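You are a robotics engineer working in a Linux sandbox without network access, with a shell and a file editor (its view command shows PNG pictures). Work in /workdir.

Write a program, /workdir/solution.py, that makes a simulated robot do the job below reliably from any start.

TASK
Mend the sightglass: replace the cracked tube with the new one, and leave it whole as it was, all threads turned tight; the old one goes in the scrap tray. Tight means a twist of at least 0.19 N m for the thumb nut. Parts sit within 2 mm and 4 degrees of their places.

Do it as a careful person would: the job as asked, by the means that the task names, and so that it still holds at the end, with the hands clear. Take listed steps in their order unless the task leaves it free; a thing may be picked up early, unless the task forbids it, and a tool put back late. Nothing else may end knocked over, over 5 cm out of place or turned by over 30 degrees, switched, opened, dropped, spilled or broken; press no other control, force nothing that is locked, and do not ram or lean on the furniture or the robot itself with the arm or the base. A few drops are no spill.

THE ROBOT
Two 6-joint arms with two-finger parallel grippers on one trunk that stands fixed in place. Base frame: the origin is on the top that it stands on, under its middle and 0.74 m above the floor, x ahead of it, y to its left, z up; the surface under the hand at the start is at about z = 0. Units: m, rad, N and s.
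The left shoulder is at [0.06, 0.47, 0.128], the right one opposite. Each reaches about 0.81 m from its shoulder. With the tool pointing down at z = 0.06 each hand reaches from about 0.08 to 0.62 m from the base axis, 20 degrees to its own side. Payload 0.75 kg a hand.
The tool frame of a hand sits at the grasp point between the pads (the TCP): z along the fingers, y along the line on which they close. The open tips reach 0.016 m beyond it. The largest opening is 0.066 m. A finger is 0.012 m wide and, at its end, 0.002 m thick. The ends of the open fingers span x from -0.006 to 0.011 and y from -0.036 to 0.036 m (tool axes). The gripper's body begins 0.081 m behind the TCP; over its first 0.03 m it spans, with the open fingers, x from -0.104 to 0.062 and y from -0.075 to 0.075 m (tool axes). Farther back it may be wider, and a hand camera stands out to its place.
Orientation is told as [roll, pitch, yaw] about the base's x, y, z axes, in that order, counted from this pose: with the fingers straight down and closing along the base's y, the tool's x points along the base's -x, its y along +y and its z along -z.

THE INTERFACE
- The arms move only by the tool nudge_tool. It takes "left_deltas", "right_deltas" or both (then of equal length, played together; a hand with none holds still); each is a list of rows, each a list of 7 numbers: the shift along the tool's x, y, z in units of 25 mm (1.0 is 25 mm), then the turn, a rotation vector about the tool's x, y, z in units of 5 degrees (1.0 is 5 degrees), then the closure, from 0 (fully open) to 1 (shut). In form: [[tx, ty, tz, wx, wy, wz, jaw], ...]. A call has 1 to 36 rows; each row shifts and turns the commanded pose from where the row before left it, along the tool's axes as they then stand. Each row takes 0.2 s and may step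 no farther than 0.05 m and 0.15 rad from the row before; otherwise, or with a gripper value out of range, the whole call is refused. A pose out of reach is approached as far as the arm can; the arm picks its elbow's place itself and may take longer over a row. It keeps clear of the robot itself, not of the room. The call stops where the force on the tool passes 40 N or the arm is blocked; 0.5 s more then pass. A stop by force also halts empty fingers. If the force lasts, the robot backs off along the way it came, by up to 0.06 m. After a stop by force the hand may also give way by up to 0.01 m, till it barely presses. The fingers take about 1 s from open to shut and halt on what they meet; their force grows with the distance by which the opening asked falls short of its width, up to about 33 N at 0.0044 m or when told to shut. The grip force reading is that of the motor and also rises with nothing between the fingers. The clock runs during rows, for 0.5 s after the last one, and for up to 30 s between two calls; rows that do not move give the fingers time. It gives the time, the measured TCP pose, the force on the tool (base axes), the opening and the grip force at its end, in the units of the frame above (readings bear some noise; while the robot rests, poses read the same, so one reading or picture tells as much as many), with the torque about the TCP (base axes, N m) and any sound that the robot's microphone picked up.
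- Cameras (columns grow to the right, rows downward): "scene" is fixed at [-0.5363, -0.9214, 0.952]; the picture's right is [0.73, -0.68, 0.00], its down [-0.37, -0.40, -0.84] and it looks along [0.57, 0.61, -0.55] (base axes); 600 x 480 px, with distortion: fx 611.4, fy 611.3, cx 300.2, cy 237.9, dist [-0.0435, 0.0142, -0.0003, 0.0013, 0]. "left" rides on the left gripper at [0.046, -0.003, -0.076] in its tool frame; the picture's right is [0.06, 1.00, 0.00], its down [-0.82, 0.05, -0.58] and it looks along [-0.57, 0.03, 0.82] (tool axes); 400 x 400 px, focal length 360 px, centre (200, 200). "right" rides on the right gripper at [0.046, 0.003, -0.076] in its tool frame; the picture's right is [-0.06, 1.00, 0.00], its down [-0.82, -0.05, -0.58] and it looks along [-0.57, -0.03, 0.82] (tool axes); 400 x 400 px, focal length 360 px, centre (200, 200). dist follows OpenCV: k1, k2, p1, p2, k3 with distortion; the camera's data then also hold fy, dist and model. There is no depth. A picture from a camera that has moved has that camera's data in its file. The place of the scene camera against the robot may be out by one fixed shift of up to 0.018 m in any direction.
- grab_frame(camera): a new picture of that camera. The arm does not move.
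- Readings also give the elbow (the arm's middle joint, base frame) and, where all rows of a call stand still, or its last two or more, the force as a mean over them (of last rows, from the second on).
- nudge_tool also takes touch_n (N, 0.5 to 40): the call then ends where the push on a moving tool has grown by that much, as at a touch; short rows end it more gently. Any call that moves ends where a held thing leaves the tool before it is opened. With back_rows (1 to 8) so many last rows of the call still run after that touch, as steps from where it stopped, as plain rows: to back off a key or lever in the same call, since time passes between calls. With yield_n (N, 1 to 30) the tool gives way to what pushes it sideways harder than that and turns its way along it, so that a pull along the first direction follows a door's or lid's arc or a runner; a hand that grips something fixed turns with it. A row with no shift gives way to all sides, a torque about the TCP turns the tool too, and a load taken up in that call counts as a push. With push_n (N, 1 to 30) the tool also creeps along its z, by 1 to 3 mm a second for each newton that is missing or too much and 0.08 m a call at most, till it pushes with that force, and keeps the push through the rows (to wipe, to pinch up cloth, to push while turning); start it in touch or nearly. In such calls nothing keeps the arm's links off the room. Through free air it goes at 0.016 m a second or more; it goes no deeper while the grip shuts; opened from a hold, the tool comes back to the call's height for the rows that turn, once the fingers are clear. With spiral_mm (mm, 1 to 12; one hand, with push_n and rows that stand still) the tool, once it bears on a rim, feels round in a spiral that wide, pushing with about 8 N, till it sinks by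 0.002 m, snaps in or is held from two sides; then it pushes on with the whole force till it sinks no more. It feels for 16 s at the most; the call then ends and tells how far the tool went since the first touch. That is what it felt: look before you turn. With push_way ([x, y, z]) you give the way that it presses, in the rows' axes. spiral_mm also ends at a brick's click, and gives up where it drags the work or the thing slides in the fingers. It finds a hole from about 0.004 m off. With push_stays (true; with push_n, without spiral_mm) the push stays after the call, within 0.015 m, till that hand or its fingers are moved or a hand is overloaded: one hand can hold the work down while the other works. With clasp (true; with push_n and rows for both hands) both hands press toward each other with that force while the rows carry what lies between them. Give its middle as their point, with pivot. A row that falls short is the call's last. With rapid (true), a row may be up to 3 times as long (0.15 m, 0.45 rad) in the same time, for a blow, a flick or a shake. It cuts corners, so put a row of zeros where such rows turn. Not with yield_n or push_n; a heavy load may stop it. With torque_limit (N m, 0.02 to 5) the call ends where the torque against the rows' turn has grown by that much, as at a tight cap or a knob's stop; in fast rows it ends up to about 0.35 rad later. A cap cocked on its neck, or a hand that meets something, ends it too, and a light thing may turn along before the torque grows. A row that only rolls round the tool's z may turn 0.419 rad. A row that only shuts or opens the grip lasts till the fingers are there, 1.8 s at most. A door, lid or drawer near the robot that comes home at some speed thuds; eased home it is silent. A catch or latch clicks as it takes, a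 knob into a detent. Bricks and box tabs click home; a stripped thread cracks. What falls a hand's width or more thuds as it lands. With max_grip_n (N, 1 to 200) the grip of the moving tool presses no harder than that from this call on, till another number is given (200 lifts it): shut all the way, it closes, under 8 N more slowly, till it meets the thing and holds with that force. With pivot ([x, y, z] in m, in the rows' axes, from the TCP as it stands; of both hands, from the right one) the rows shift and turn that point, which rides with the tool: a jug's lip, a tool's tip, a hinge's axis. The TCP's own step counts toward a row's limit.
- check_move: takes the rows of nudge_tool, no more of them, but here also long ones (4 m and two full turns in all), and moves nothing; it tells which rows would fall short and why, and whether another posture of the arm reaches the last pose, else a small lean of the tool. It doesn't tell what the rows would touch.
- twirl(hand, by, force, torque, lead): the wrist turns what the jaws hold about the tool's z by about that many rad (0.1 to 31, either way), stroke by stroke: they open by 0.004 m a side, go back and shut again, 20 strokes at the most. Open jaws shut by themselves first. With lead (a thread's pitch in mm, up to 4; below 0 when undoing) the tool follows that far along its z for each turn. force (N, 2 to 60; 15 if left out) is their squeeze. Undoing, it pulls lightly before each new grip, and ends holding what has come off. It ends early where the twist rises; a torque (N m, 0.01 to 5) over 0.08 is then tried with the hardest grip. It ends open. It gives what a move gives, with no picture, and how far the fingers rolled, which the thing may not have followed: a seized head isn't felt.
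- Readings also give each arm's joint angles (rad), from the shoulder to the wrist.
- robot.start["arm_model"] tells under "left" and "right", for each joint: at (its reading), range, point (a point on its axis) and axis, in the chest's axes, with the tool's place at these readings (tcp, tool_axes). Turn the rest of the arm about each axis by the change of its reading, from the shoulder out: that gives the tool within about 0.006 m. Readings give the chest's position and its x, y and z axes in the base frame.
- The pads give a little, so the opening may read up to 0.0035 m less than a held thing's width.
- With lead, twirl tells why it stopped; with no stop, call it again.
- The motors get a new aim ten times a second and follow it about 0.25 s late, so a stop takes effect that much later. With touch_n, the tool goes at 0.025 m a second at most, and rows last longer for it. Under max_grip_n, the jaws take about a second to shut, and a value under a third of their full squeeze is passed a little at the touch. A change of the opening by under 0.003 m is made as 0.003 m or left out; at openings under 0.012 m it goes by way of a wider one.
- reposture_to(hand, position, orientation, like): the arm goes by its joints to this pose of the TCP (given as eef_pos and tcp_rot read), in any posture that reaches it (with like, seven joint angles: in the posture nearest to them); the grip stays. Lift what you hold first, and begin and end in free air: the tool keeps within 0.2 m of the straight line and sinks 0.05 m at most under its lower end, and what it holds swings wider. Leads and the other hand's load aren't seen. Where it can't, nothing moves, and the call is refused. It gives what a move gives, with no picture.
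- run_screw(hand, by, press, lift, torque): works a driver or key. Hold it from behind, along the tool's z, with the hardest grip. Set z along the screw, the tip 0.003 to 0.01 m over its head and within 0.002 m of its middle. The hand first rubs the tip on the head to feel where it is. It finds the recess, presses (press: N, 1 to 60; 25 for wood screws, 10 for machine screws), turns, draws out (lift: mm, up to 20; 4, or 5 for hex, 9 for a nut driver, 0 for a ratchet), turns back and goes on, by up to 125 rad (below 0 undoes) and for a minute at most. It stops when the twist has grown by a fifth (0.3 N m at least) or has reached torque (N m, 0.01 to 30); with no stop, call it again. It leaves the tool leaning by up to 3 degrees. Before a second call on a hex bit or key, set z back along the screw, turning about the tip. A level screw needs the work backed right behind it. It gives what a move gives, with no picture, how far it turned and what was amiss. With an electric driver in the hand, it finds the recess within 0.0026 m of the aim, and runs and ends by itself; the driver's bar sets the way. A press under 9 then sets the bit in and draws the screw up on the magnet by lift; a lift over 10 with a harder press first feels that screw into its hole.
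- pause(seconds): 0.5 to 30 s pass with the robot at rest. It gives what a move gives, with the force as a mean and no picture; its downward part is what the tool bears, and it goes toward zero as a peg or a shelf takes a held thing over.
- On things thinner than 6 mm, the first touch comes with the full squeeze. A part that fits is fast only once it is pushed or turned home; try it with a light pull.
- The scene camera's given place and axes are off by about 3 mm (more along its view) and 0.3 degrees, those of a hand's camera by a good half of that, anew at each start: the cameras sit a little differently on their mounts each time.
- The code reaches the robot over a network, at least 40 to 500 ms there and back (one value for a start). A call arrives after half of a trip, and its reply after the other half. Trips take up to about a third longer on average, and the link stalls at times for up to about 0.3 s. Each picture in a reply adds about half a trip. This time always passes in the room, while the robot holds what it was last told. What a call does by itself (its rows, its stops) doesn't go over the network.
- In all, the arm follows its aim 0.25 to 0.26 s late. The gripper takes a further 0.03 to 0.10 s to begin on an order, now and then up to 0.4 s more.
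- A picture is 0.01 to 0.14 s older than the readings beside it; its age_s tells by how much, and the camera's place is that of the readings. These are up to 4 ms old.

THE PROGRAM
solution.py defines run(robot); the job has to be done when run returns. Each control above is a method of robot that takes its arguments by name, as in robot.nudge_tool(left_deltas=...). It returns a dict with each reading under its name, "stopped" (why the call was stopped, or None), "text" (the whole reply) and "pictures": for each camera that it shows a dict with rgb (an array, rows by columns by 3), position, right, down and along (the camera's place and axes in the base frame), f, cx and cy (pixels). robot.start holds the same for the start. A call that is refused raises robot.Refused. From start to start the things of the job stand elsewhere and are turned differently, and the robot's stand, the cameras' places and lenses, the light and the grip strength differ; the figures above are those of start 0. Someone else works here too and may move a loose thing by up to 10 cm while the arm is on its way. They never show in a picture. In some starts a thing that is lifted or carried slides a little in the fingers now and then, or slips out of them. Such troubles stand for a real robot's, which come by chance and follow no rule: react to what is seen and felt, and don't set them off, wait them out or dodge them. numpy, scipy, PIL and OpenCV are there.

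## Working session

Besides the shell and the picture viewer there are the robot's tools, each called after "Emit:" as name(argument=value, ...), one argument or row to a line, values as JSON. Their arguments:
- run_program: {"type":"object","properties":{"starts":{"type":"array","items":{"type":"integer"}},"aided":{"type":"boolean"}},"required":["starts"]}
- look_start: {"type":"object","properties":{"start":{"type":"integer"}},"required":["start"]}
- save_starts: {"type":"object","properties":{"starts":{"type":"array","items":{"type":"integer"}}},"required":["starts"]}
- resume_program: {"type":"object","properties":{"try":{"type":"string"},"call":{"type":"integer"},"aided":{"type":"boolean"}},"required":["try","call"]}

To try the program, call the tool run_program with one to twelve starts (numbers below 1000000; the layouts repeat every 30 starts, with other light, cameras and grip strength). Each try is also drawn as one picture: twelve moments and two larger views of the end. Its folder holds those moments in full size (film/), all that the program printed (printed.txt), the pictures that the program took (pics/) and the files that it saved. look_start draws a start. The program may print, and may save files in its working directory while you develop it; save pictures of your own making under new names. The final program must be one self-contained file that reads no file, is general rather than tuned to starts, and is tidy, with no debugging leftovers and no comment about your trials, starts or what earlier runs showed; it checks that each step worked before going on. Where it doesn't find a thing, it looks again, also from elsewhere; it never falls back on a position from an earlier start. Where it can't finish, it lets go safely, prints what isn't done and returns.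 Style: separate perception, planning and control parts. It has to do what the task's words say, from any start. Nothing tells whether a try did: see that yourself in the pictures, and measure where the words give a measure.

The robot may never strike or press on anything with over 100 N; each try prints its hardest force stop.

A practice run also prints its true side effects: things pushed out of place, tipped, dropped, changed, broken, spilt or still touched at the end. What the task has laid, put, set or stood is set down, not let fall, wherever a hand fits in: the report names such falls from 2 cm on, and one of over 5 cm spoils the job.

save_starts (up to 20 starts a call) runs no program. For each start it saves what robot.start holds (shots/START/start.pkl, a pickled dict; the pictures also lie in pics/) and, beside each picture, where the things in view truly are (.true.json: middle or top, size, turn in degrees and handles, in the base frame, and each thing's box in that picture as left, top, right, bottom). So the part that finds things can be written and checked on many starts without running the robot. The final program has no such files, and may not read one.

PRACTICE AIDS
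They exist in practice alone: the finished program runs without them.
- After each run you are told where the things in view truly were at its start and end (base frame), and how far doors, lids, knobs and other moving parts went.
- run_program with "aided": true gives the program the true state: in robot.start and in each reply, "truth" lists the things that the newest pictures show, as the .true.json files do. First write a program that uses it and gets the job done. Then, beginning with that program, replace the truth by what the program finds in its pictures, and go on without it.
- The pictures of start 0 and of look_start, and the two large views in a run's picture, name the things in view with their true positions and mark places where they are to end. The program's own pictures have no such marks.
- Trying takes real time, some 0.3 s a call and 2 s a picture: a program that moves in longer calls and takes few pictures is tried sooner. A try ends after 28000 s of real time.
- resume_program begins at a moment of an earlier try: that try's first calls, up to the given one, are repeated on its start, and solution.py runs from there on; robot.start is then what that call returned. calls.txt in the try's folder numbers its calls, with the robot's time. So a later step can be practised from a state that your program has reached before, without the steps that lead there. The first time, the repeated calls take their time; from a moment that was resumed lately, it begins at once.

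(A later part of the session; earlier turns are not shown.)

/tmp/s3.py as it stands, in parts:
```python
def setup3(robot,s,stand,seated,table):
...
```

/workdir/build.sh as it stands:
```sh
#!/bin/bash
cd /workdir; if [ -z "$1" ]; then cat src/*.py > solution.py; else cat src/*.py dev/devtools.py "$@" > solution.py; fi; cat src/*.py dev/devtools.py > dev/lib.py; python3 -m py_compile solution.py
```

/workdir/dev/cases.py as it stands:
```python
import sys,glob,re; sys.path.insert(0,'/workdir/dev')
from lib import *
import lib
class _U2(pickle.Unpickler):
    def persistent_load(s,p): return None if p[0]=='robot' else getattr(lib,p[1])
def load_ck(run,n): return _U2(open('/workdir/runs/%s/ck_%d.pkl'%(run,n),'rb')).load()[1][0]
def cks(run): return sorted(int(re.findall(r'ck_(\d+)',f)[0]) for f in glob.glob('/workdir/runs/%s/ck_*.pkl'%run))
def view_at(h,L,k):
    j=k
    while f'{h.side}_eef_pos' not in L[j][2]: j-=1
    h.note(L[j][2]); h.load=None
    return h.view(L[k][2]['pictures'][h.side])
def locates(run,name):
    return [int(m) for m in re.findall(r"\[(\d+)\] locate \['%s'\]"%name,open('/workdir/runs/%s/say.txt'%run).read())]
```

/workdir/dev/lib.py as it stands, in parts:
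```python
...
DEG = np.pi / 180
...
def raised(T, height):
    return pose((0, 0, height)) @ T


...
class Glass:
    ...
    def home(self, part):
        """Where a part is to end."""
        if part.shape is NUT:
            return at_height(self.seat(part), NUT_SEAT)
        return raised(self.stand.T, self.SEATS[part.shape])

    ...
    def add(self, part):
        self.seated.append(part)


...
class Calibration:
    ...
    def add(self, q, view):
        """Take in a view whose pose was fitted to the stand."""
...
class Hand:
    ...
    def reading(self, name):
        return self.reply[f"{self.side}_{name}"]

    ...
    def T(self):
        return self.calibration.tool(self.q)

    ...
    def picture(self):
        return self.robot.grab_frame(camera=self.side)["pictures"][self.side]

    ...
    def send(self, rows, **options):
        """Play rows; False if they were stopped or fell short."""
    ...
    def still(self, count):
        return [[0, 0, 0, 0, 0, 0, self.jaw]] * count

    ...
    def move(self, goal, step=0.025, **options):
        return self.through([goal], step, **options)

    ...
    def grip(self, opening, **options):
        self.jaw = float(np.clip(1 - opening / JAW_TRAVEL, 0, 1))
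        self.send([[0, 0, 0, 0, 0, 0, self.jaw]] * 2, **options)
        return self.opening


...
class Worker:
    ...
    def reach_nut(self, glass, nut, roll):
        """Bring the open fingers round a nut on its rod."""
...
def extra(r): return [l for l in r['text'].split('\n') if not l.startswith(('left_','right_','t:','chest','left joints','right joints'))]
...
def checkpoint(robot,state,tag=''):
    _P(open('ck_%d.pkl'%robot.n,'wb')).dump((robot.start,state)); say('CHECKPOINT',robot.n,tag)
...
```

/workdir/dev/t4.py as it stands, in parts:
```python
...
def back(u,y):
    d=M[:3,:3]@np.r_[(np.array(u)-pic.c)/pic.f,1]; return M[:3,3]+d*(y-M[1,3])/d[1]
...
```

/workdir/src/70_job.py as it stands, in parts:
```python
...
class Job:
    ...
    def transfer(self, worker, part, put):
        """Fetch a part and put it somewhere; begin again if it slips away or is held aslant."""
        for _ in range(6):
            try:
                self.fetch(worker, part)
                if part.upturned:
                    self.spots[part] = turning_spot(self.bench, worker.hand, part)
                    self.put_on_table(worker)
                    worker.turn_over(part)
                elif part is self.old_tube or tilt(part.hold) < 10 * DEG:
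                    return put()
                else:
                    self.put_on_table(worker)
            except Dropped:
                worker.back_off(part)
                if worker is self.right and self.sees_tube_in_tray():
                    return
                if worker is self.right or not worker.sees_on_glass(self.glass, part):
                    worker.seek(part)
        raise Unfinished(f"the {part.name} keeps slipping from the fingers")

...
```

```bash
cd /workdir; python3 - <<'E'
p='src/70_job.py'; s=open(p).read()
s=s.replace('''held aslant."""
        for _ in range(6):''','''held aslant."""
        for _ in range(9):''')
open(p,'w').write(s)
E
./build.sh; awk 'length>100' solution.py; python3 dev/unused.py; grep -nE 'truth|pickle|say\(|open\(' solution.py; python3 -c "import solution"; cp solution.py dev/solution_v8.py; rm -rf dev/src_v8; cp -r src dev/src_v8; diff dev/solution_v7.py solution.py | grep -c '^[<>]'
```

```text
unused: []
61
```

Emit:
run_program(
  starts=[381,382,383,384,385,386,387,388,389,390,391,392],
)

```text
start 381: the program ran to its end; ended at 1647 s after 919 calls; force stops 0; side effects: none; picture: runs/182_start381/film.png
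truly, at the start (base frame, m): new tube middle [0.166, 0.247, 0.038], turned -177.0 degrees; top flange middle [0.17, 0.11, 0.152], turned -90.0 degrees; thumb nut middle [0.214, 0.11, 0.164], turned -90.0 degrees; thumb nut middle [0.148, 0.148, 0.164], turned -90.0 degrees; thumb nut middle [0.148, 0.072, 0.164], turned -90.0 degrees; cracked tube middle [0.17, 0.11, 0.099], turned -90.0 degrees; scrap tray top [0.261, -0.157, 0.004], turned -57.0 degrees; leaflet middle [0.405, 0.292, 0.133], turned -97.0 degrees; scrap tray middle [0.261, -0.157, 0.02], turned -57.0 degrees
truly, at the end (base frame, m): new tube middle [0.17, 0.109, 0.099], turned 106.0 degrees; rubber seal middle [0.17, 0.109, 0.134], turned -120.0 degrees; top flange middle [0.17, 0.111, 0.152], turned -90.0 degrees; thumb nut middle [0.214, 0.11, 0.164], turned -66.0 degrees; thumb nut middle [0.148, 0.148, 0.164], turned -43.0 degrees; thumb nut middle [0.148, 0.072, 0.164], turned -30.0 degrees; cracked tube middle [0.264, -0.154, 0.042], turned -116.0 degrees; scrap tray top [0.261, -0.157, 0.004], turned -57.0 degrees; leaflet middle [0.405, 0.292, 0.133], turned -97.0 degrees; scrap tray middle [0.261, -0.157, 0.02], turned -57.0 degrees
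The sight glass is mended and the cracked tube is in the scrap tray.

start 382: the program ran to its end; ended at 1414 s after 868 calls; force stops 0; side effects: none; picture: runs/182_start382/film.png
truly, at the start (base frame, m): rubber seal middle [0.17, 0.11, 0.063], turned -90.0 degrees; new tube middle [-0.006, 0.256, 0.038], turned -114.0 degrees; top flange middle [0.17, 0.11, 0.152], turned -90.0 degrees; thumb nut middle [0.214, 0.11, 0.164], turned -90.0 degrees; thumb nut middle [0.148, 0.148, 0.164], turned -90.0 degrees; thumb nut middle [0.148, 0.072, 0.164], turned -90.0 degrees; cracked tube middle [0.17, 0.11, 0.099], turned -90.0 degrees; scrap tray top [0.317, -0.196, 0.004], turned -51.0 degrees; leaflet middle [0.413, 0.362, 0.133], turned -96.0 degrees; scrap tray middle [0.317, -0.196, 0.02], turned -51.0 degrees
truly, at the end (base frame, m): rubber seal middle [0.17, 0.11, 0.063], turned -88.0 degrees; new tube middle [0.17, 0.11, 0.099], turned -84.0 degrees; rubber seal middle [0.17, 0.11, 0.134], turned -166.0 degrees; top flange middle [0.17, 0.111, 0.152], turned -90.0 degrees; thumb nut middle [0.214, 0.11, 0.164], turned -64.0 degrees; thumb nut middle [0.148, 0.148, 0.164], turned -145.0 degrees; thumb nut middle [0.148, 0.072, 0.164], turned -64.0 degrees; cracked tube middle [0.319, -0.193, 0.042], turned -119.0 degrees; scrap tray top [0.317, -0.196, 0.004], turned -51.0 degrees; leaflet middle [0.413, 0.362, 0.133], turned -96.0 degrees; scrap tray middle [0.317, -0.196, 0.02], turned -51.0 degrees
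The sight glass is mended and the cracked tube is in the scrap tray.

start 383: the program ran to its end; ended at 1406 s after 881 calls; force stops 0; side effects: none; picture: runs/182_start383/film.png
truly, at the start (base frame, m): rubber seal middle [0.17, 0.11, 0.063], turned -90.0 degrees; new tube middle [0.233, 0.245, 0.038], turned -115.0 degrees; top flange middle [0.17, 0.11, 0.152], turned -90.0 degrees; thumb nut middle [0.214, 0.11, 0.164], turned -90.0 degrees; thumb nut middle [0.148, 0.148, 0.164], turned -90.0 degrees; thumb nut middle [0.148, 0.072, 0.164], turned -90.0 degrees; cracked tube middle [0.17, 0.11, 0.099], turned -90.0 degrees; scrap tray top [0.148, -0.211, 0.004], turned -86.0 degrees; leaflet middle [0.406, 0.325, 0.133], turned -90.0 degrees; scrap tray middle [0.148, -0.211, 0.02], turned -86.0 degrees
truly, at the end (base frame, m): rubber seal middle [0.17, 0.11, 0.063], turned -90.0 degrees; new tube middle [0.171, 0.11, 0.099], turned -129.0 degrees; rubber seal middle [0.17, 0.109, 0.134], turned -124.0 degrees; top flange middle [0.171, 0.109, 0.152], turned -90.0 degrees; thumb nut middle [0.214, 0.11, 0.164], turned -30.0 degrees; thumb nut middle [0.148, 0.148, 0.164], turned -60.0 degrees; thumb nut middle [0.148, 0.072, 0.164], turned -111.0 degrees; cracked tube middle [0.145, -0.213, 0.042], turned -96.0 degrees; scrap tray top [0.148, -0.211, 0.004], turned -86.0 degrees; leaflet middle [0.406, 0.325, 0.133], turned -90.0 degrees; scrap tray middle [0.148, -0.211, 0.02], turned -86.0 degrees
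The sight glass is mended and the cracked tube is in the scrap tray.

start 384: the program ran to its end; ended at 1449 s after 915 calls; force stops 0; side effects: none; picture: runs/182_start384/film.png
truly, at the start (base frame, m): new tube middle [0.327, 0.037, 0.038], turned -118.0 degrees; top flange middle [0.17, 0.06, 0.152], turned -90.0 degrees; thumb nut middle [0.214, 0.06, 0.164], turned -90.0 degrees; thumb nut middle [0.148, 0.098, 0.164], turned -90.0 degrees; thumb nut middle [0.148, 0.022, 0.164], turned -90.0 degrees; cracked tube middle [0.17, 0.06, 0.099], turned -90.0 degrees; scrap tray top [0.326, -0.267, 0.004], turned -113.0 degrees; scrap tray middle [0.326, -0.267, 0.02], turned -113.0 degrees; leaflet middle [0.471, 0.311, 0.133], turned -86.0 degrees
truly, at the end (base frame, m): rubber seal middle [0.17, 0.059, 0.063], turned -93.0 degrees; new tube middle [0.171, 0.059, 0.099], turned 165.0 degrees; rubber seal middle [0.17, 0.059, 0.134], turned 136.0 degrees; top flange middle [0.17, 0.059, 0.152], turned -90.0 degrees; thumb nut middle [0.214, 0.06, 0.164], turned -85.0 degrees; thumb nut middle [0.148, 0.098, 0.164], turned -41.0 degrees; thumb nut middle [0.148, 0.022, 0.164], turned -50.0 degrees; cracked tube middle [0.327, -0.262, 0.042], turned 178.0 degrees; scrap tray top [0.326, -0.267, 0.004], turned -113.0 degrees; leaflet middle [0.471, 0.311, 0.133], turned -86.0 degrees; scrap tray middle [0.326, -0.267, 0.02], turned -113.0 degrees
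The sight glass is mended and the cracked tube is in the scrap tray.

start 385: the program ran to its end; ended at 1660 s after 889 calls; force stops 0; side effects: none; picture: runs/182_start385/film.png
truly, at the start (base frame, m): new tube middle [0.292, 0.306, 0.038], turned 10.0 degrees; top flange middle [0.22, 0.11, 0.152], turned -90.0 degrees; thumb nut middle [0.264, 0.11, 0.164], turned -90.0 degrees; thumb nut middle [0.198, 0.148, 0.164], turned -90.0 degrees; thumb nut middle [0.198, 0.072, 0.164], turned -90.0 degrees; cracked tube middle [0.22, 0.11, 0.099], turned -90.0 degrees; scrap tray top [0.213, -0.079, 0.004], turned -85.0 degrees; leaflet middle [0.503, 0.311, 0.133], turned -85.0 degrees
truly, at the end (base frame, m): new tube middle [0.22, 0.11, 0.099], turned -4.0 degrees; rubber seal middle [0.22, 0.111, 0.134], turned -124.0 degrees; top flange middle [0.22, 0.111, 0.152], turned -90.0 degrees; thumb nut middle [0.264, 0.11, 0.164], turned -122.0 degrees; thumb nut middle [0.198, 0.148, 0.164], turned -52.0 degrees; thumb nut middle [0.198, 0.072, 0.164], turned -24.0 degrees; cracked tube middle [0.212, -0.079, 0.042], turned -135.0 degrees; scrap tray top [0.213, -0.079, 0.004], turned -85.0 degrees; leaflet middle [0.503, 0.311, 0.133], turned -85.0 degrees
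The sight glass is mended and the cracked tube is in the scrap tray.

start 386: the program ran to its end; ended at 1402 s after 930 calls; force stops 0; side effects: none; picture: runs/182_start386/film.png
truly, at the start (base frame, m): rubber seal middle [0.12, 0.06, 0.063], turned -90.0 degrees; new tube middle [0.128, 0.221, 0.038], turned -178.0 degrees; top flange middle [0.12, 0.06, 0.152], turned -90.0 degrees; thumb nut middle [0.164, 0.06, 0.164], turned -90.0 degrees; thumb nut middle [0.098, 0.098, 0.164], turned -90.0 degrees; thumb nut middle [0.098, 0.022, 0.164], turned -90.0 degrees; cracked tube middle [0.12, 0.06, 0.099], turned -90.0 degrees; scrap tray top [0.197, -0.144, 0.004], turned -94.0 degrees; leaflet middle [0.346, 0.306, 0.133], turned -76.0 degrees
truly, at the end (base frame, m): rubber seal middle [0.12, 0.06, 0.064], turned -86.0 degrees; new tube middle [0.12, 0.06, 0.099], turned -164.0 degrees; rubber seal middle [0.12, 0.06, 0.135], turned -100.0 degrees; top flange middle [0.121, 0.059, 0.153], turned -90.0 degrees; thumb nut middle [0.164, 0.06, 0.164], turned 145.0 degrees; thumb nut middle [0.098, 0.098, 0.164], turned 159.0 degrees; thumb nut middle [0.098, 0.022, 0.164], turned -164.0 degrees; cracked tube middle [0.198, -0.145, 0.042], turned -100.0 degrees; scrap tray top [0.197, -0.144, 0.004], turned -94.0 degrees; leaflet middle [0.346, 0.306, 0.133], turned -76.0 degrees
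The sight glass is mended and the cracked tube is in the scrap tray.

start 387: the program ran to its end; ended at 1563 s after 916 calls; force stops 0; side effects: none; picture: runs/182_start387/film.png
truly, at the start (base frame, m): rubber seal middle [0.22, 0.11, 0.063], turned -90.0 degrees; new tube middle [0.288, 0.275, 0.038], turned 146.0 degrees; top flange middle [0.22, 0.11, 0.152], turned -90.0 degrees; thumb nut middle [0.264, 0.11, 0.164], turned -90.0 degrees; thumb nut middle [0.198, 0.148, 0.164], turned -90.0 degrees; thumb nut middle [0.198, 0.072, 0.164], turned -90.0 degrees; cracked tube middle [0.22, 0.11, 0.099], turned -90.0 degrees; scrap tray top [0.246, -0.216, 0.004], turned -123.0 degrees; leaflet middle [0.506, 0.252, 0.133], turned -81.0 degrees; scrap tray middle [0.246, -0.216, 0.02], turned -123.0 degrees
truly, at the end (base frame, m): rubber seal middle [0.22, 0.11, 0.063], turned -90.0 degrees; new tube middle [0.22, 0.11, 0.099], turned 116.0 degrees; rubber seal middle [0.22, 0.11, 0.134], turned -122.0 degrees; top flange middle [0.22, 0.11, 0.152], turned -90.0 degrees; thumb nut middle [0.264, 0.11, 0.164], turned -119.0 degrees; thumb nut middle [0.198, 0.148, 0.164], turned -28.0 degrees; thumb nut middle [0.198, 0.072, 0.164], turned -52.0 degrees; cracked tube middle [0.249, -0.215, 0.042], turned -120.0 degrees; scrap tray middle [0.246, -0.216, 0.02], turned -123.0 degrees; leaflet middle [0.506, 0.252, 0.133], turned -81.0 degrees
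The sight glass is mended and the cracked tube is in the scrap tray.

start 388: the program ran to its end; ended at 1641 s after 898 calls; force stops 0; side effects: none; picture: runs/182_start388/film.png
truly, at the start (base frame, m): new tube middle [0.183, 0.305, 0.038], turned -12.0 degrees; top flange middle [0.17, 0.11, 0.152], turned -90.0 degrees; thumb nut middle [0.214, 0.11, 0.164], turned -90.0 degrees; thumb nut middle [0.148, 0.148, 0.164], turned -90.0 degrees; thumb nut middle [0.148, 0.072, 0.164], turned -90.0 degrees; cracked tube middle [0.17, 0.11, 0.099], turned -90.0 degrees; scrap tray top [0.252, -0.155, 0.004], turned -124.0 degrees; leaflet middle [0.463, 0.228, 0.133], turned -92.0 degrees; scrap tray middle [0.252, -0.155, 0.02], turned -124.0 degrees
truly, at the end (base frame, m): new tube middle [0.17, 0.11, 0.099], turned -42.0 degrees; rubber seal middle [0.17, 0.11, 0.134], turned -97.0 degrees; top flange middle [0.169, 0.109, 0.152], turned -90.0 degrees; thumb nut middle [0.214, 0.11, 0.164], turned -93.0 degrees; thumb nut middle [0.148, 0.148, 0.164], turned -12.0 degrees; thumb nut middle [0.148, 0.072, 0.164], turned -80.0 degrees; cracked tube middle [0.253, -0.152, 0.042], turned -105.0 degrees; leaflet middle [0.463, 0.228, 0.133], turned -92.0 degrees
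The sight glass is mended and the cracked tube is in the scrap tray.

start 389: the program ran to its end; ended at 1542 s after 965 calls; force stops 0; side effects: none; picture: runs/182_start389/film.png
truly, at the start (base frame, m): new tube middle [0.21, 0.479, 0.038], turned -43.0 degrees; top flange middle [0.17, 0.11, 0.152], turned -90.0 degrees; thumb nut middle [0.214, 0.11, 0.164], turned -90.0 degrees; thumb nut middle [0.148, 0.148, 0.164], turned -90.0 degrees; thumb nut middle [0.148, 0.072, 0.164], turned -90.0 degrees; cracked tube middle [0.17, 0.11, 0.099], turned -90.0 degrees; scrap tray top [0.158, -0.096, 0.004], turned -116.0 degrees; leaflet middle [0.445, 0.289, 0.133], turned -74.0 degrees
truly, at the end (base frame, m): rubber seal middle [0.17, 0.11, 0.064], turned -89.0 degrees; new tube middle [0.17, 0.11, 0.099], turned -59.0 degrees; top flange middle [0.17, 0.109, 0.153], turned -90.0 degrees; thumb nut middle [0.214, 0.11, 0.164], turned 144.0 degrees; thumb nut middle [0.148, 0.148, 0.164], turned 155.0 degrees; thumb nut middle [0.148, 0.072, 0.164], turned -115.0 degrees; cracked tube middle [0.158, -0.094, 0.042], turned -88.0 degrees; scrap tray top [0.158, -0.096, 0.004], turned -116.0 degrees; leaflet middle [0.445, 0.289, 0.133], turned -74.0 degrees
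The sight glass is mended and the cracked tube is in the scrap tray.

start 390: the program ran to its end; ended at 1381 s after 889 calls; force stops 0; side effects: none; picture: runs/182_start390/film.png
truly, at the start (base frame, m): new tube middle [0.271, 0.253, 0.038], turned 127.0 degrees; top flange middle [0.22, 0.11, 0.152], turned -90.0 degrees; thumb nut middle [0.264, 0.11, 0.164], turned -90.0 degrees; thumb nut middle [0.198, 0.148, 0.164], turned -90.0 degrees; thumb nut middle [0.198, 0.072, 0.164], turned -90.0 degrees; cracked tube middle [0.22, 0.11, 0.099], turned -90.0 degrees; scrap tray top [0.143, -0.185, 0.004], turned -78.0 degrees; leaflet middle [0.513, 0.299, 0.133], turned -92.0 degrees
truly, at the end (base frame, m): new tube middle [0.22, 0.11, 0.099], turned 141.0 degrees; rubber seal middle [0.22, 0.11, 0.134], turned -118.0 degrees; top flange middle [0.221, 0.109, 0.152], turned -90.0 degrees; thumb nut middle [0.264, 0.11, 0.164], turned -63.0 degrees; thumb nut middle [0.198, 0.148, 0.164], turned -46.0 degrees; thumb nut middle [0.198, 0.072, 0.164], turned -24.0 degrees; cracked tube middle [0.143, -0.185, 0.042], turned -120.0 degrees; leaflet middle [0.513, 0.299, 0.133], turned -92.0 degrees; scrap tray middle [0.143, -0.185, 0.02], turned -78.0 degrees
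The sight glass is mended and the cracked tube is in the scrap tray.

start 391: the program ran to its end; ended at 1620 s after 1074 calls; force stops 0; side effects: none; picture: runs/182_start391/film.png
truly, at the start (base frame, m): new tube middle [0.276, 0.314, 0.038], turned -121.0 degrees; top flange middle [0.22, 0.11, 0.152], turned -90.0 degrees; thumb nut middle [0.264, 0.11, 0.164], turned -90.0 degrees; thumb nut middle [0.198, 0.148, 0.164], turned -90.0 degrees; thumb nut middle [0.198, 0.072, 0.164], turned -90.0 degrees; cracked tube middle [0.22, 0.11, 0.099], turned -90.0 degrees; scrap tray top [0.287, -0.086, 0.004], turned -70.0 degrees; leaflet middle [0.488, 0.256, 0.133], turned -89.0 degrees
truly, at the end (base frame, m): rubber seal middle [0.221, 0.11, 0.063], turned -91.0 degrees; new tube middle [0.221, 0.11, 0.099], turned -151.0 degrees; top flange middle [0.221, 0.109, 0.152], turned -90.0 degrees; thumb nut middle [0.264, 0.11, 0.164], turned -124.0 degrees; thumb nut middle [0.198, 0.148, 0.163], turned -153.0 degrees; thumb nut middle [0.198, 0.072, 0.163], turned 76.0 degrees; cracked tube middle [0.286, -0.084, 0.042], turned -134.0 degrees; leaflet middle [0.488, 0.256, 0.133], turned -89.0 degrees
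The sight glass is mended and the cracked tube is in the scrap tray.

start 392: the program ran to its end; ended at 1395 s after 920 calls; force stops 0; side effects: none; picture: runs/182_start392/film.png
truly, at the start (base frame, m): new tube middle [0.177, 0.252, 0.038], turned 138.0 degrees; top flange middle [0.17, 0.11, 0.152], turned -90.0 degrees; thumb nut middle [0.214, 0.11, 0.164], turned -90.0 degrees; thumb nut middle [0.148, 0.148, 0.164], turned -90.0 degrees; thumb nut middle [0.148, 0.072, 0.164], turned -90.0 degrees; cracked tube middle [0.17, 0.11, 0.099], turned -90.0 degrees; scrap tray top [0.119, -0.193, 0.004], turned -103.0 degrees; leaflet middle [0.454, 0.189, 0.133], turned -87.0 degrees
truly, at the end (base frame, m): new tube middle [0.17, 0.11, 0.099], turned 77.0 degrees; rubber seal middle [0.17, 0.111, 0.134], turned -135.0 degrees; top flange middle [0.17, 0.11, 0.152], turned -90.0 degrees; thumb nut middle [0.214, 0.11, 0.164], turned -58.0 degrees; thumb nut middle [0.148, 0.148, 0.164], turned -76.0 degrees; thumb nut middle [0.148, 0.072, 0.164], turned -37.0 degrees; cracked tube middle [0.12, -0.19, 0.042], turned -75.0 degrees; leaflet middle [0.454, 0.189, 0.133], turned -87.0 degrees; scrap tray middle [0.119, -0.193, 0.02], turned -103.0 degrees
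The sight glass is mended and the cracked tube is in the scrap tray.
```

```bash
cd /workdir; cmp solution.py dev/solution_v8.py && cmp solution.py runs/182_start391/solution.py && echo same
python3 - <<'E'
import cv2,glob,numpy as np
for s in (389,391):
    f=sorted(glob.glob(f'runs/182_start{s}/pics/*_[lr]*.png'),key=lambda p:int(p.split('/')[-1].split('_')[0]))[12:]
    ims=[]
    for p in f:
        im=cv2.resize(cv2.imread(p),(145,145),interpolation=cv2.INTER_AREA); im=(255*(im/255.)**0.7).astype(np.uint8); cv2.putText(im,p.split('/')[-1].split('_')[0],(3,12),0,.42,(0,255,255)); ims.append(im)
    while len(ims)%11: ims.append(np.zeros_like(ims[0]))
    cv2.imwrite(f'/tmp/sheet{s}.png',np.vstack([np.hstack(ims[k:k+11]) for k in range(0,len(ims),11)])); print(s,len(f))
E
```

```text
same
389 60
391 68
```

View /tmp/sheet391.png

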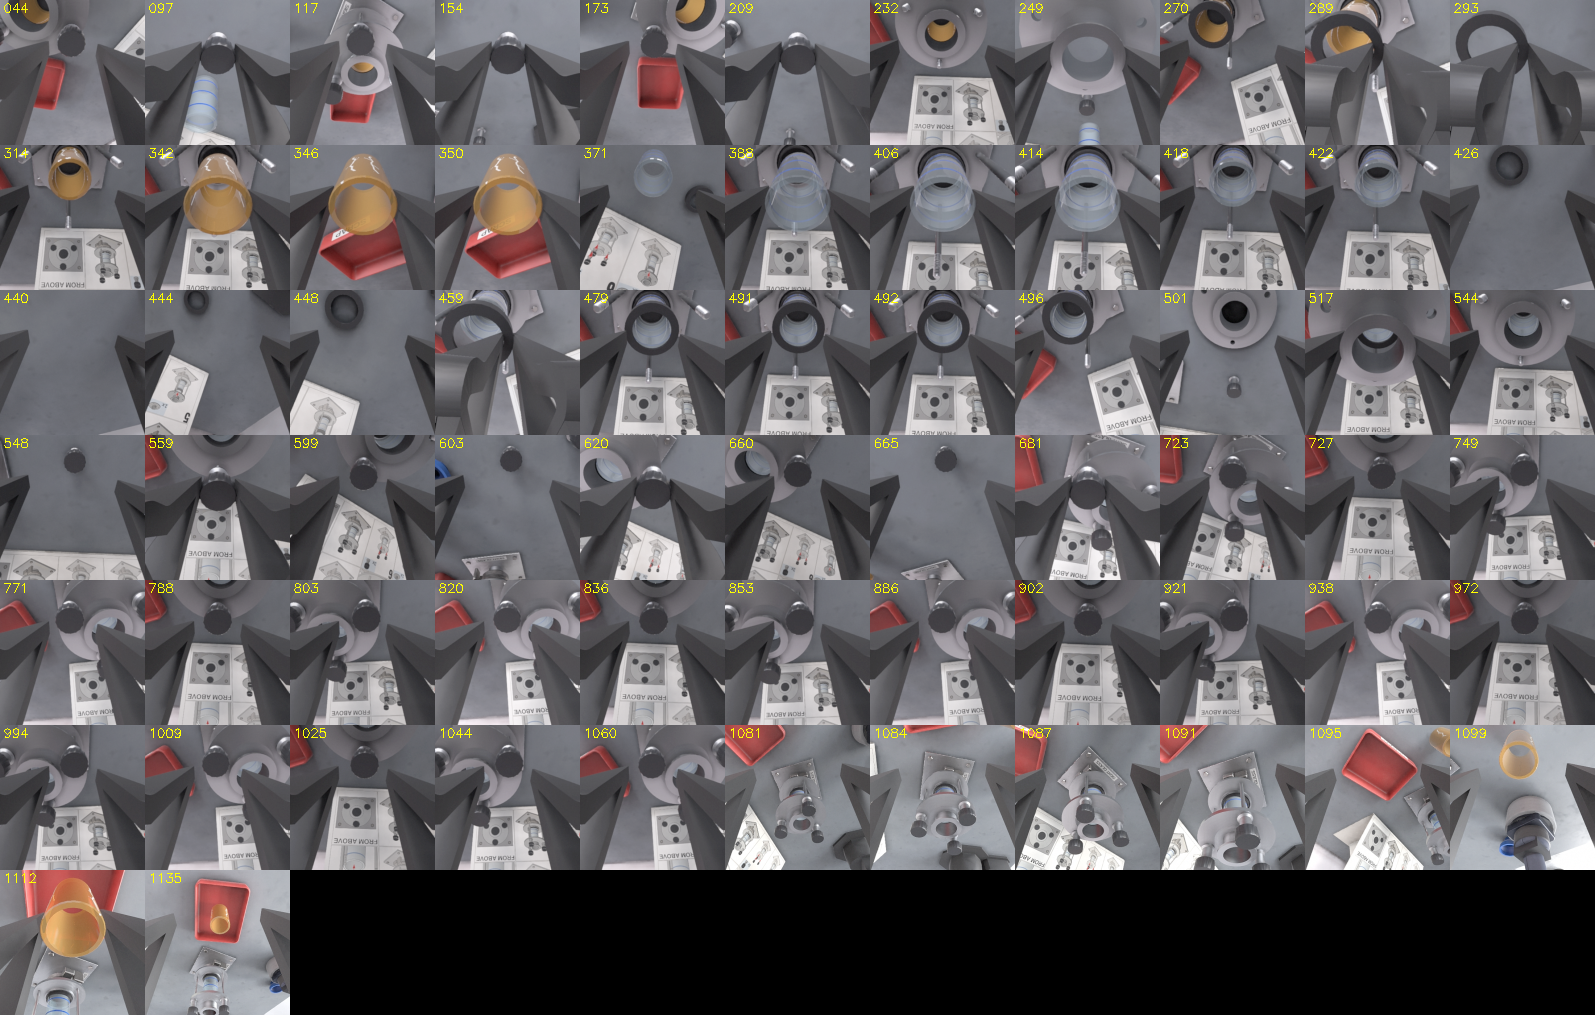

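View /tmp/sheet389.png

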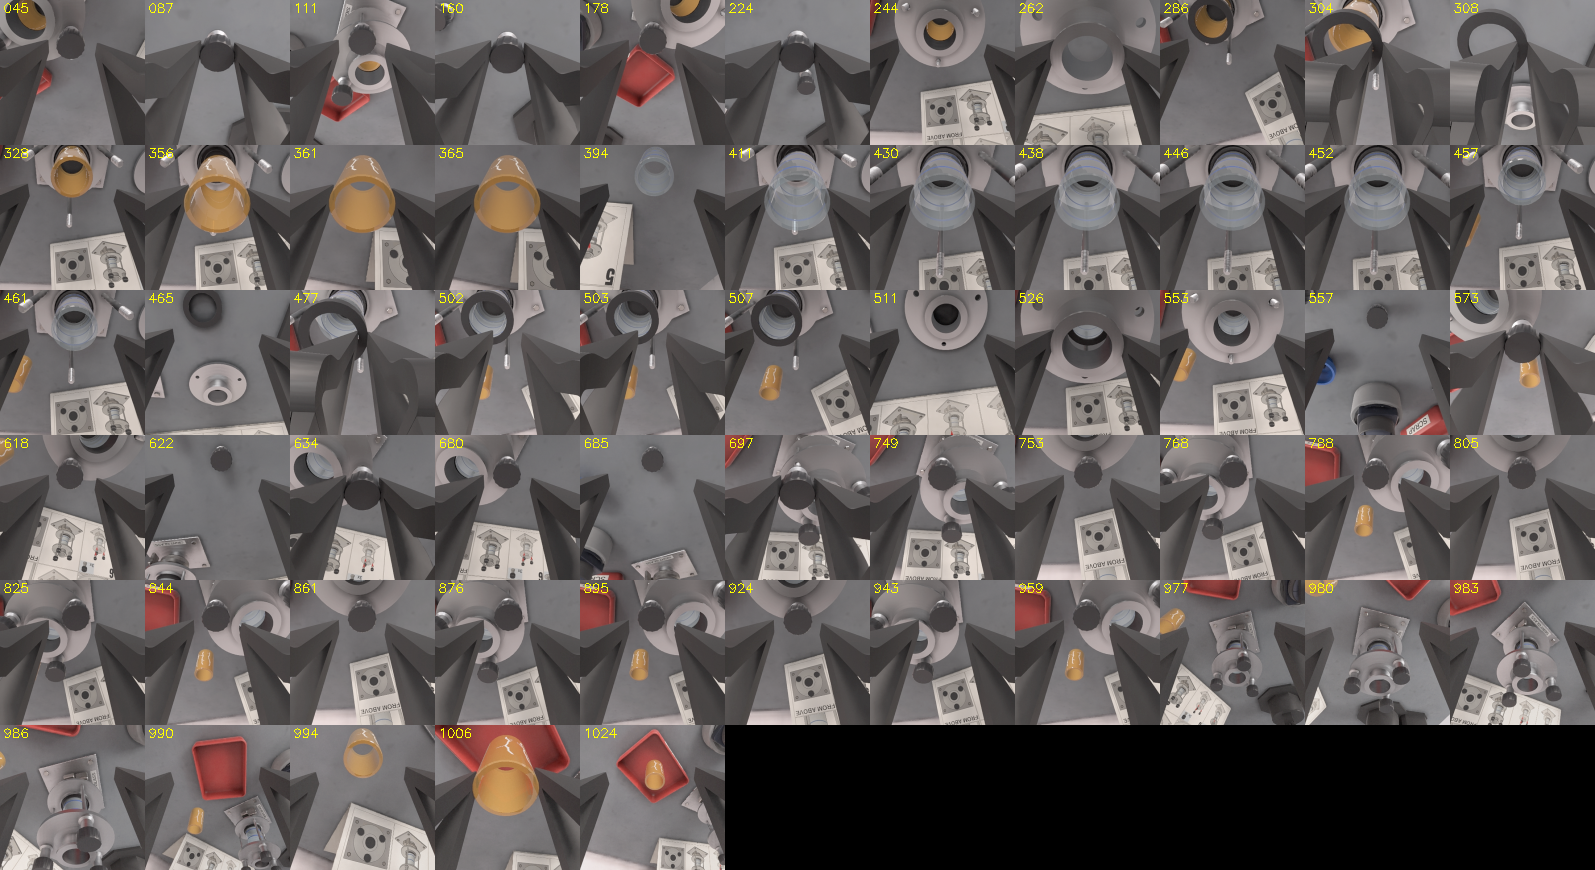

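```bash
cd /workdir; cat dev/tight.py; tail -3 runs/182_start391/calls.txt; python3 - <<'E'
import glob
for s in range(381,393):
    L=open(f'runs/182_start{s}/calls.txt').read().split('\n')
    print(s,len(glob.glob(f'runs/182_start{s}/pics/*_left.png')),len(glob.glob(f'runs/182_start{s}/pics/*_right.png')),end=' | ')
E
```

```text
import sys; sys.path.insert(0,'/workdir/dev')
from cases import *
for run in sys.argv[1:]:
    L=readlog('runs/'+run); c=cks(run); S=open('runs/%s/say.txt'%run).read()
    ends=[int(x) for x in re.findall(r'\[(\d+)\] tighten ',S)]; a=c[9]; print(run)
    for i,b in enumerate(ends):
        tz=[]; y0=None
        for k in range(a+1,b+1):
            n,arg,r=L[k]
            if n=='nudge_tool' and r['left_grasp_force']>5:
                rows=np.array(arg['left_deltas']); tz.append(('%.2f'%r['left_ft_torque'][2]).lstrip('0') if abs(rows[:,5].sum())<.4 else '[%d:%.2f]'%(rows[:,5].sum()*5,r['left_ft_torque'][2])); g=r['left_grasp_force']; p=np.array(r['left_eef_pos'])
                t=[t for t in r.get('truth',[]) if 'nut' in t['name']]
                if t: t=min(t,key=lambda t:np.linalg.norm(np.array(t['centre'][:2])-p[:2])); y0=t['yaw'] if y0 is None else y0; y1=t['yaw']
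        print(' ',i%3,'g%.0f'%g,y0,'->',y1 if y0 is not None else '',' '.join(tz)); a=b
1072 1613.4 s grab_frame
1073 1614.3 s check_move
1074 1619.7 s nudge_tool
381 62 9 | 382 57 9 | 383 58 9 | 384 63 9 | 385 59 9 | 386 65 9 | 387 61 9 | 388 59 9 | 389 63 9 | 390 63 9 | 391 71 9 | 392 60 9 | 
```

```bash
cd /workdir; cat > /tmp/e13.py <<'E'
def run(robot):
    job=setup3(robot,391,np.array([.22,.11,0]),['tube','upper_seal','flange'],dict(old=(.286,-.084)))
    g,left=job.glass,job.left; h=left.hand
    for n in g.nuts: n.T=g.home(n); g.add(n)
    def yaw(n):
        t=[t for t in _log.truth if 'nut' in t['name'] and np.linalg.norm(np.array(t['centre'][:2])-n.T[:2,3])<.02]
        return t[0]['yaw'] if t else None
    for n in g.nuts:
        left.reach_nut(g,n,-0.3); free=[]
        for _ in range(4):
            h.send([[0,0,0,0,0,-0.025/(5*DEG),h.jaw]]+h.still(1)); free.append(h.reading('ft_torque')[2])
        h.picture(); y0=yaw(n); h.grip(0); felt=[]
        for _ in range(12):
            h.send([[0,0,0,0,0,-0.02/(5*DEG),1.0]]+h.still(1)); felt.append(h.reading('ft_torque')[2])
        h.picture(); print('free',free,'undo',felt,'yaw',y0,yaw(n))
        h.grip(n.opening); h.move(raised(h.T,0.03),step=0.007)
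E
./build.sh dev/trace.py /tmp/s3.py /tmp/e13.py
```

```text
(no output)
```

Emit:
resume_program(
  try="182_start391",
  call=1074,
  aided=true,
)

```text
start 391: the program crashed; ended at 1620 s after 0 calls; force stops 0; side effects: none; picture: runs/183_start391/film.png
truly, at the start (base frame, m): new tube middle [0.276, 0.314, 0.038], turned -121.0 degrees; top flange middle [0.22, 0.11, 0.152], turned -90.0 degrees; thumb nut middle [0.264, 0.11, 0.164], turned -90.0 degrees; thumb nut middle [0.198, 0.148, 0.164], turned -90.0 degrees; thumb nut middle [0.198, 0.072, 0.164], turned -90.0 degrees; cracked tube middle [0.22, 0.11, 0.099], turned -90.0 degrees; scrap tray top [0.287, -0.086, 0.004], turned -70.0 degrees; leaflet middle [0.488, 0.256, 0.133], turned -89.0 degrees
truly, at the end (base frame, m): rubber seal middle [0.221, 0.11, 0.063], turned -91.0 degrees; new tube middle [0.221, 0.11, 0.099], turned -151.0 degrees; top flange middle [0.221, 0.109, 0.152], turned -90.0 degrees; thumb nut middle [0.264, 0.11, 0.164], turned -124.0 degrees; thumb nut middle [0.198, 0.148, 0.163], turned -153.0 degrees; thumb nut middle [0.198, 0.072, 0.163], turned 76.0 degrees; cracked tube middle [0.286, -0.084, 0.042], turned -134.0 degrees; leaflet middle [0.488, 0.256, 0.133], turned -89.0 degrees
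Traceback (most recent call last):
  File "solution.py", line 2717, in run
    job=setup3(robot,391,np.array([.22,.11,0]),['tube','upper_seal','flange'],dict(old=(.286,-.084)))
  File "solution.py", line 2680, in setup3
    now=robot.start; robot=_log=Log(robot); robot.start=pickle.load(open('/workdir/shots/%d/start.pkl'%s,'rb'))
                                                                    ~~~~^^^^^^^^^^^^^^^^^^^^^^^^^^^^^^^^^^^^^^
FileNotFoundError: [Errno 2] No such file or directory: '/workdir/shots/391/start.pkl'
```

```bash
cd /workdir; cp dev/solution_v8.py solution.py; cmp solution.py runs/182_start381/solution.py && echo "solution.py is the tested file"; grep -cE 'truth|pickle|say\(|open\(' solution.py
```

```text
solution.py is the tested file
0
```

Emit:
save_starts(
  starts=[391],
)

```text
shots/391: start.pkl, pics/000_scene.true.json, pics/000_right.true.json, pics/000_left.true.json
```

```bash
cd /workdir; ./build.sh dev/trace.py /tmp/s3.py /tmp/e13.py
```

```text
(no output)
```

Emit:
resume_program(
  try="182_start391",
  call=1074,
  aided=true,
)

```text
start 391: the program ran to its end; ended at 1773 s after 119 calls; force stops 0; side effects: none; picture: runs/185_start391/film.png
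truly, at the start (base frame, m): new tube middle [0.276, 0.314, 0.038], turned -121.0 degrees; top flange middle [0.22, 0.11, 0.152], turned -90.0 degrees; thumb nut middle [0.264, 0.11, 0.164], turned -90.0 degrees; thumb nut middle [0.198, 0.148, 0.164], turned -90.0 degrees; thumb nut middle [0.198, 0.072, 0.164], turned -90.0 degrees; cracked tube middle [0.22, 0.11, 0.099], turned -90.0 degrees; scrap tray top [0.287, -0.086, 0.004], turned -70.0 degrees; leaflet middle [0.488, 0.256, 0.133], turned -89.0 degrees
truly, at the end (base frame, m): rubber seal middle [0.221, 0.11, 0.063], turned -91.0 degrees; new tube middle [0.22, 0.111, 0.099], turned -151.0 degrees; rubber seal middle [0.22, 0.111, 0.134], turned -84.0 degrees; top flange middle [0.22, 0.111, 0.152], turned -90.0 degrees; thumb nut middle [0.198, 0.148, 0.164], turned -136.0 degrees; thumb nut middle [0.198, 0.072, 0.163], turned 91.0 degrees; cracked tube middle [0.286, -0.084, 0.042], turned -134.0 degrees; scrap tray top [0.287, -0.086, 0.004], turned -70.0 degrees; scrap tray middle [0.287, -0.086, 0.02], turned -70.0 degrees; can bell middle [-0.05, 0.09, 0.015], turned -77.0 degrees; leaflet middle [0.488, 0.256, 0.133], turned -89.0 degrees
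cal True 5
free [-0.03, -0.05, 0.01, 0.0] undo [-0.05, -0.07, -0.06, -0.08, -0.08, -0.09, -0.06, -0.07, -0.05, -0.03, -0.1, -0.06] yaw -124.0 -110.0
free [0.0, -0.04, -0.05, -0.04] undo [-0.14, -0.11, -0.15, -0.11, -0.15, -0.14, -0.14, -0.12, -0.16, -0.11, -0.12, -0.12] yaw -153.0 -139.0
free [-0.07, -0.02, -0.01, -0.05] undo [-0.18, -0.2, -0.15, -0.16, -0.17, -0.13, -0.16, -0.16, -0.11, -0.16, -0.16, -0.13] yaw 78.0 90.0
```

```bash
cd /workdir; cp dev/solution_v8.py solution.py; cmp solution.py runs/182_start381/solution.py && echo "solution.py is the tested file"; grep -cE 'truth|pickle|say\(|open\(' solution.py
```

```text
solution.py is the tested file
0
```

```bash
cd /workdir; cat > /tmp/e13.py <<'E'
def run(robot):
    job=setup3(robot,391,np.array([.22,.11,0]),['tube','upper_seal','flange'],dict(old=(.286,-.084)))
    g,left=job.glass,job.left; h=left.hand
    for n in g.nuts: n.T=g.home(n); g.add(n)
    checkpoint(_log,(job,11))
    def yaw(n):
        t=[t for t in _log.truth if 'nut' in t['name'] and np.linalg.norm(np.array(t['centre'][:2])-n.T[:2,3])<.02]
        return t[0]['yaw'] if t else None
    print([t for t in _log.truth if 'nut' in t['name'] or 'flange' in t['name']][:2])
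    for n in g.nuts:
        left.reach_nut(g,n,60*DEG)
        h.picture(); y0=yaw(n); h.grip(0); felt=[]
        for _ in range(14):
            h.send([[0,0,0,0,0,0.025/(5*DEG),1.0]]+h.still(1)); felt.append(h.reading('ft_torque')[2])
            if extra(h.reply)[1:]: print(extra(h.reply))
            if felt[-1]>.42: break
        h.picture(); y1=yaw(n); back=[]
        for _ in range(14):
            h.send([[0,0,0,0,0,-0.025/(5*DEG),1.0]]+h.still(1)); back.append(h.reading('ft_torque')[2])
        h.picture(); print('on',felt,'\n back',back,'yaw',y0,y1,yaw(n),'grip',h.reading('grasp_force'),h.opening)
        h.grip(n.opening); h.move(raised(h.T,0.03),step=0.007)
E
./build.sh dev/trace.py /tmp/s3.py /tmp/e13.py; awk '$1>=665 && $1<=1000 {printf "%s%s ", substr($4,1,1), ($4=="grab_frame"? "["$1"]":"")}' runs/182_start391/calls.txt | sed 's/ //g'; echo; grep -l "undo" /tmp/*.py dev/*.py dev/*.sh 2>/dev/null; grep -il "undo" runs/*/printed.txt | head
```

```text
nnng[668]cng[671]nnnnnnnnnnnnnnnnnnncng[693]nnnnnnnnnnnnnnnnnncng[714]nnnnnnnnnnnnnncng[731]nnnnnnnnnnnncng[746]nnnnnnnnnnnnncng[762]nnnnnnnnnnnnncng[778]nnnnnnnnnnnnnncng[795]nnnnnnnnnnnnnnnnnnnnnnnnnnnnncng[827]nnnnnnnnnnnnncng[843]nnnnnnnnnnnnnnncng[861]nnnnnnnnnnnnnncng[878]nnnnnnnnnnnnnnnnnnnnnnnnnnnnnncng[911]nnnnnnnnnnnnnnnnnnncng[933]nnnnnnnnnnnncng[948]nnnnnnnnnnnnncng[964]nnnnnnnnnnnnnnncng[982]nnnnnnnnnnnnncng[998]nn
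runs/185_start391/printed.txt
```

Emit:
resume_program(
  try="182_start391",
  call=1074,
  aided=true,
)

```text
start 391: the program ran to its end; ended at 1779 s after 127 calls; force stops 0; side effects: none; picture: runs/186_start391/film.png
truly, at the start (base frame, m): new tube middle [0.276, 0.314, 0.038], turned -121.0 degrees; top flange middle [0.22, 0.11, 0.152], turned -90.0 degrees; thumb nut middle [0.264, 0.11, 0.164], turned -90.0 degrees; thumb nut middle [0.198, 0.148, 0.164], turned -90.0 degrees; thumb nut middle [0.198, 0.072, 0.164], turned -90.0 degrees; cracked tube middle [0.22, 0.11, 0.099], turned -90.0 degrees; scrap tray top [0.287, -0.086, 0.004], turned -70.0 degrees; leaflet middle [0.488, 0.256, 0.133], turned -89.0 degrees
truly, at the end (base frame, m): top flange middle [0.22, 0.111, 0.152], turned -90.0 degrees; thumb nut middle [0.264, 0.11, 0.164], turned -105.0 degrees; thumb nut middle [0.198, 0.148, 0.164], turned -132.0 degrees; thumb nut middle [0.198, 0.072, 0.163], turned 93.0 degrees; cracked tube middle [0.286, -0.084, 0.042], turned -134.0 degrees; scrap tray middle [0.287, -0.086, 0.02], turned -70.0 degrees; can bell middle [-0.05, 0.09, 0.015], turned -77.0 degrees; leaflet middle [0.488, 0.256, 0.133], turned -89.0 degrees
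cal True 5
[{'name': 'top flange', 'centre': [0.221, 0.109, 0.152], 'size': [0.104, 0.104, 0.033], 'yaw': -90.0, 'tilt': 0, 'foot_top_z': [0.135, 0.169]}, {'name': 'thumb nut', 'centre': [0.264, 0.11, 0.164], 'size': [0.026, 0.026, 0.036], 'yaw': -124.0, 'tilt': 0, 'foot_top_z': [0.146, 0.182]}]
on [0.2, 0.4, 0.37, 0.43] 
 back [-0.02, -0.03, -0.04, -0.04, -0.06, -0.01, -0.03, -0.02, -0.05, -0.04, -0.1, -0.02, -0.02, -0.11] yaw -124.0 -124.0 -106.0 grip 32.9 0.0245
on [0.35, 0.49] 
 back [0.29, -0.09, -0.15, -0.16, -0.16, -0.19, -0.14, -0.2, -0.14, -0.18, -0.14, -0.1, -0.15, -0.11] yaw -153.0 -153.0 -136.0 grip 33.8 0.0244
on [0.15, 0.23, 0.53] 
 back [0.15, -0.22, -0.11, -0.15, -0.16, -0.18, -0.18, -0.13, -0.15, -0.18, -0.14, -0.15, -0.11, -0.14] yaw 78.0 76.0 93.0 grip 32.8 0.0244
```

```bash
cd /workdir; cp dev/solution_v8.py solution.py
```

```text
(no output)
```

```bash
cd /workdir; grep -l "tighten " runs/*/say.txt | sed 's/runs\///; s/\/say.txt//' | sort -n | tail -8 | tr '\n' ' '; echo; R=$(grep -l "tighten " runs/*/say.txt | sed 's/runs\///; s/\/say.txt//' | sort -n | tail -2); python3 dev/tight.py $R 2>&1 | cut -c1-220; ls -t /tmp/*.py | head -60 | tr '\n' ' '; echo; grep -lE "ft_torque" /tmp/*.py dev/exp*.py runs/*/printed.txt 2>/dev/null | tr '\n' ' '; grep -ilE "break|loosen|back" runs/*/printed.txt | tr '\n' ' '
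```

```text
086_start347 086_start349 086_start350 145_start285 145_start295 145_start296 161_start3 161_start8 
161_start3
  0 g33 -26.0 -> -144.0 .03 .01 .04 .00 [116:0.05] -0.04
  1 g33 -49.0 -> -168.0 .00 .03 .08 .04 [116:0.04] -0.07
  2 g33 151.0 -> 32.0 .03 .08 .08 -0.03 [115:0.03] -0.04
  0 g33 -145.0 -> 124.0 .02 .06 .08 .11 [116:-0.35] -0.03 .27 .46 .00
  1 g32 -168.0 -> 143.0 .01 .14 .16 .17 .14 .20 .21 .12 .21 .14 .17 .22 .18 .21 .20 [100:-0.37] .02 .32 .42 -0.06
  2 g33 32.0 -> -29.0 .02 .04 .08 .11 [116:-0.33] .11 .26 .29 .30 .34 .36 .39 -0.03
  0 g34 124.0 -> 124.0 .03 .20 .37 .39 -0.06
  1 g33 143.0 -> 141.0 .01 .28 .48 .42 .04
  2 g33 -29.0 -> -30.0 .03 .29 .38 .36 -0.01
161_start8
  0 g33 110.0 -> -9.0 -0.02 .02 .04 .02 [116:0.07] -0.05
  1 g33 137.0 -> 18.0 .00 .03 .05 .06 [116:0.08] -0.07
  2 g33 34.0 -> -85.0 .00 .02 .07 .05 [116:0.03] -0.07
  0 g33 -10.0 -> -97.0 -0.02 .07 .08 .05 [115:-0.34] .12 .27 .37 .36 .03
  1 g33 18.0 -> -49.0 .03 .08 .07 .12 [116:-0.33] -0.01 .30 .32 .34 .35 .38 .05
  2 g33 -85.0 -> -140.0 .02 .08 .07 .10 [116:-0.34] -0.03 .34 .35 .38 .06
  0 g33 -97.0 -> -98.0 -0.02 .34 .44 .45 .02
  1 g33 -49.0 -> -53.0 -0.02 .31 .34 .37 .39 -0.14
  2 g33 -140.0 -> -142.0 .05 .33 .33 .37 .35 .04
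/tmp/e13.py /tmp/e12.py /tmp/e11.py /tmp/e10.py /tmp/s3.py /tmp/e4.py /tmp/e9.py /tmp/e8.py /tmp/e7.py /tmp/q6.py /tmp/q5.py /tmp/e6.py /tmp/q4.py /tmp/q3.py /tmp/q2.py /tmp/q1.py /tmp/sn.py /tmp/e5.py /tmp/st3.py /tmp/e3.py /tmp/e2.py /tmp/s2.py /tmp/e1.py /tmp/r7.py /tmp/hov3.py /tmp/hov2.py /tmp/hov.py /tmp/st2.py /tmp/m365b.py /tmp/m365.py /tmp/st1.py /tmp/force2.py /tmp/force.py /tmp/t296.py /tmp/yawstat.py /tmp/cyc.py /tmp/t285c.py /tmp/t285b.py /tmp/t285.py /tmp/a3.py /tmp/a2.py /tmp/mcmap.py /tmp/mcreal.py /tmp/mc.py /tmp/a296.py /tmp/c296.py /tmp/a295.py /tmp/r1.py /tmp/mode.py /tmp/h4.py /tmp/h3.py /tmp/h2.py /tmp/h1.py /tmp/cl.py /tmp/room.py /tmp/dev_sol.py /tmp/cls.py /tmp/room2.py /tmp/w3.py /tmp/e.py 
/tmp/dev_sol.py /tmp/e13.py /tmp/marg.py /tmp/undo.py dev/exp7.py runs/004_start0/printed.txt runs/005_start0/printed.txt runs/005_start16/printed.txt runs/005_start2/printed.txt runs/005_start0/printed.txt runs/005_start16/printed.txt runs/005_start2/printed.txt runs/010_start2/printed.txt runs/027_start2/printed.txt runs/028_start2/printed.txt runs/044_start110/printed.txt runs/055_start181/printed.txt runs/125_start276/printed.txt runs/148_start296/printed.txt runs/152_start285/printed.txt runs/166_start365/printed.txt runs/168_start276/printed.txt runs/168_start286/printed.txt runs/168_start287/printed.txt runs/168_start288/printed.txt runs/168_start289/printed.txt runs/168_start291/printed.txt runs/168_start292/printed.txt runs/168_start360/printed.txt runs/168_start365/printed.txt runs/183_start391/printed.txt runs/186_start391/printed.txt 
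```

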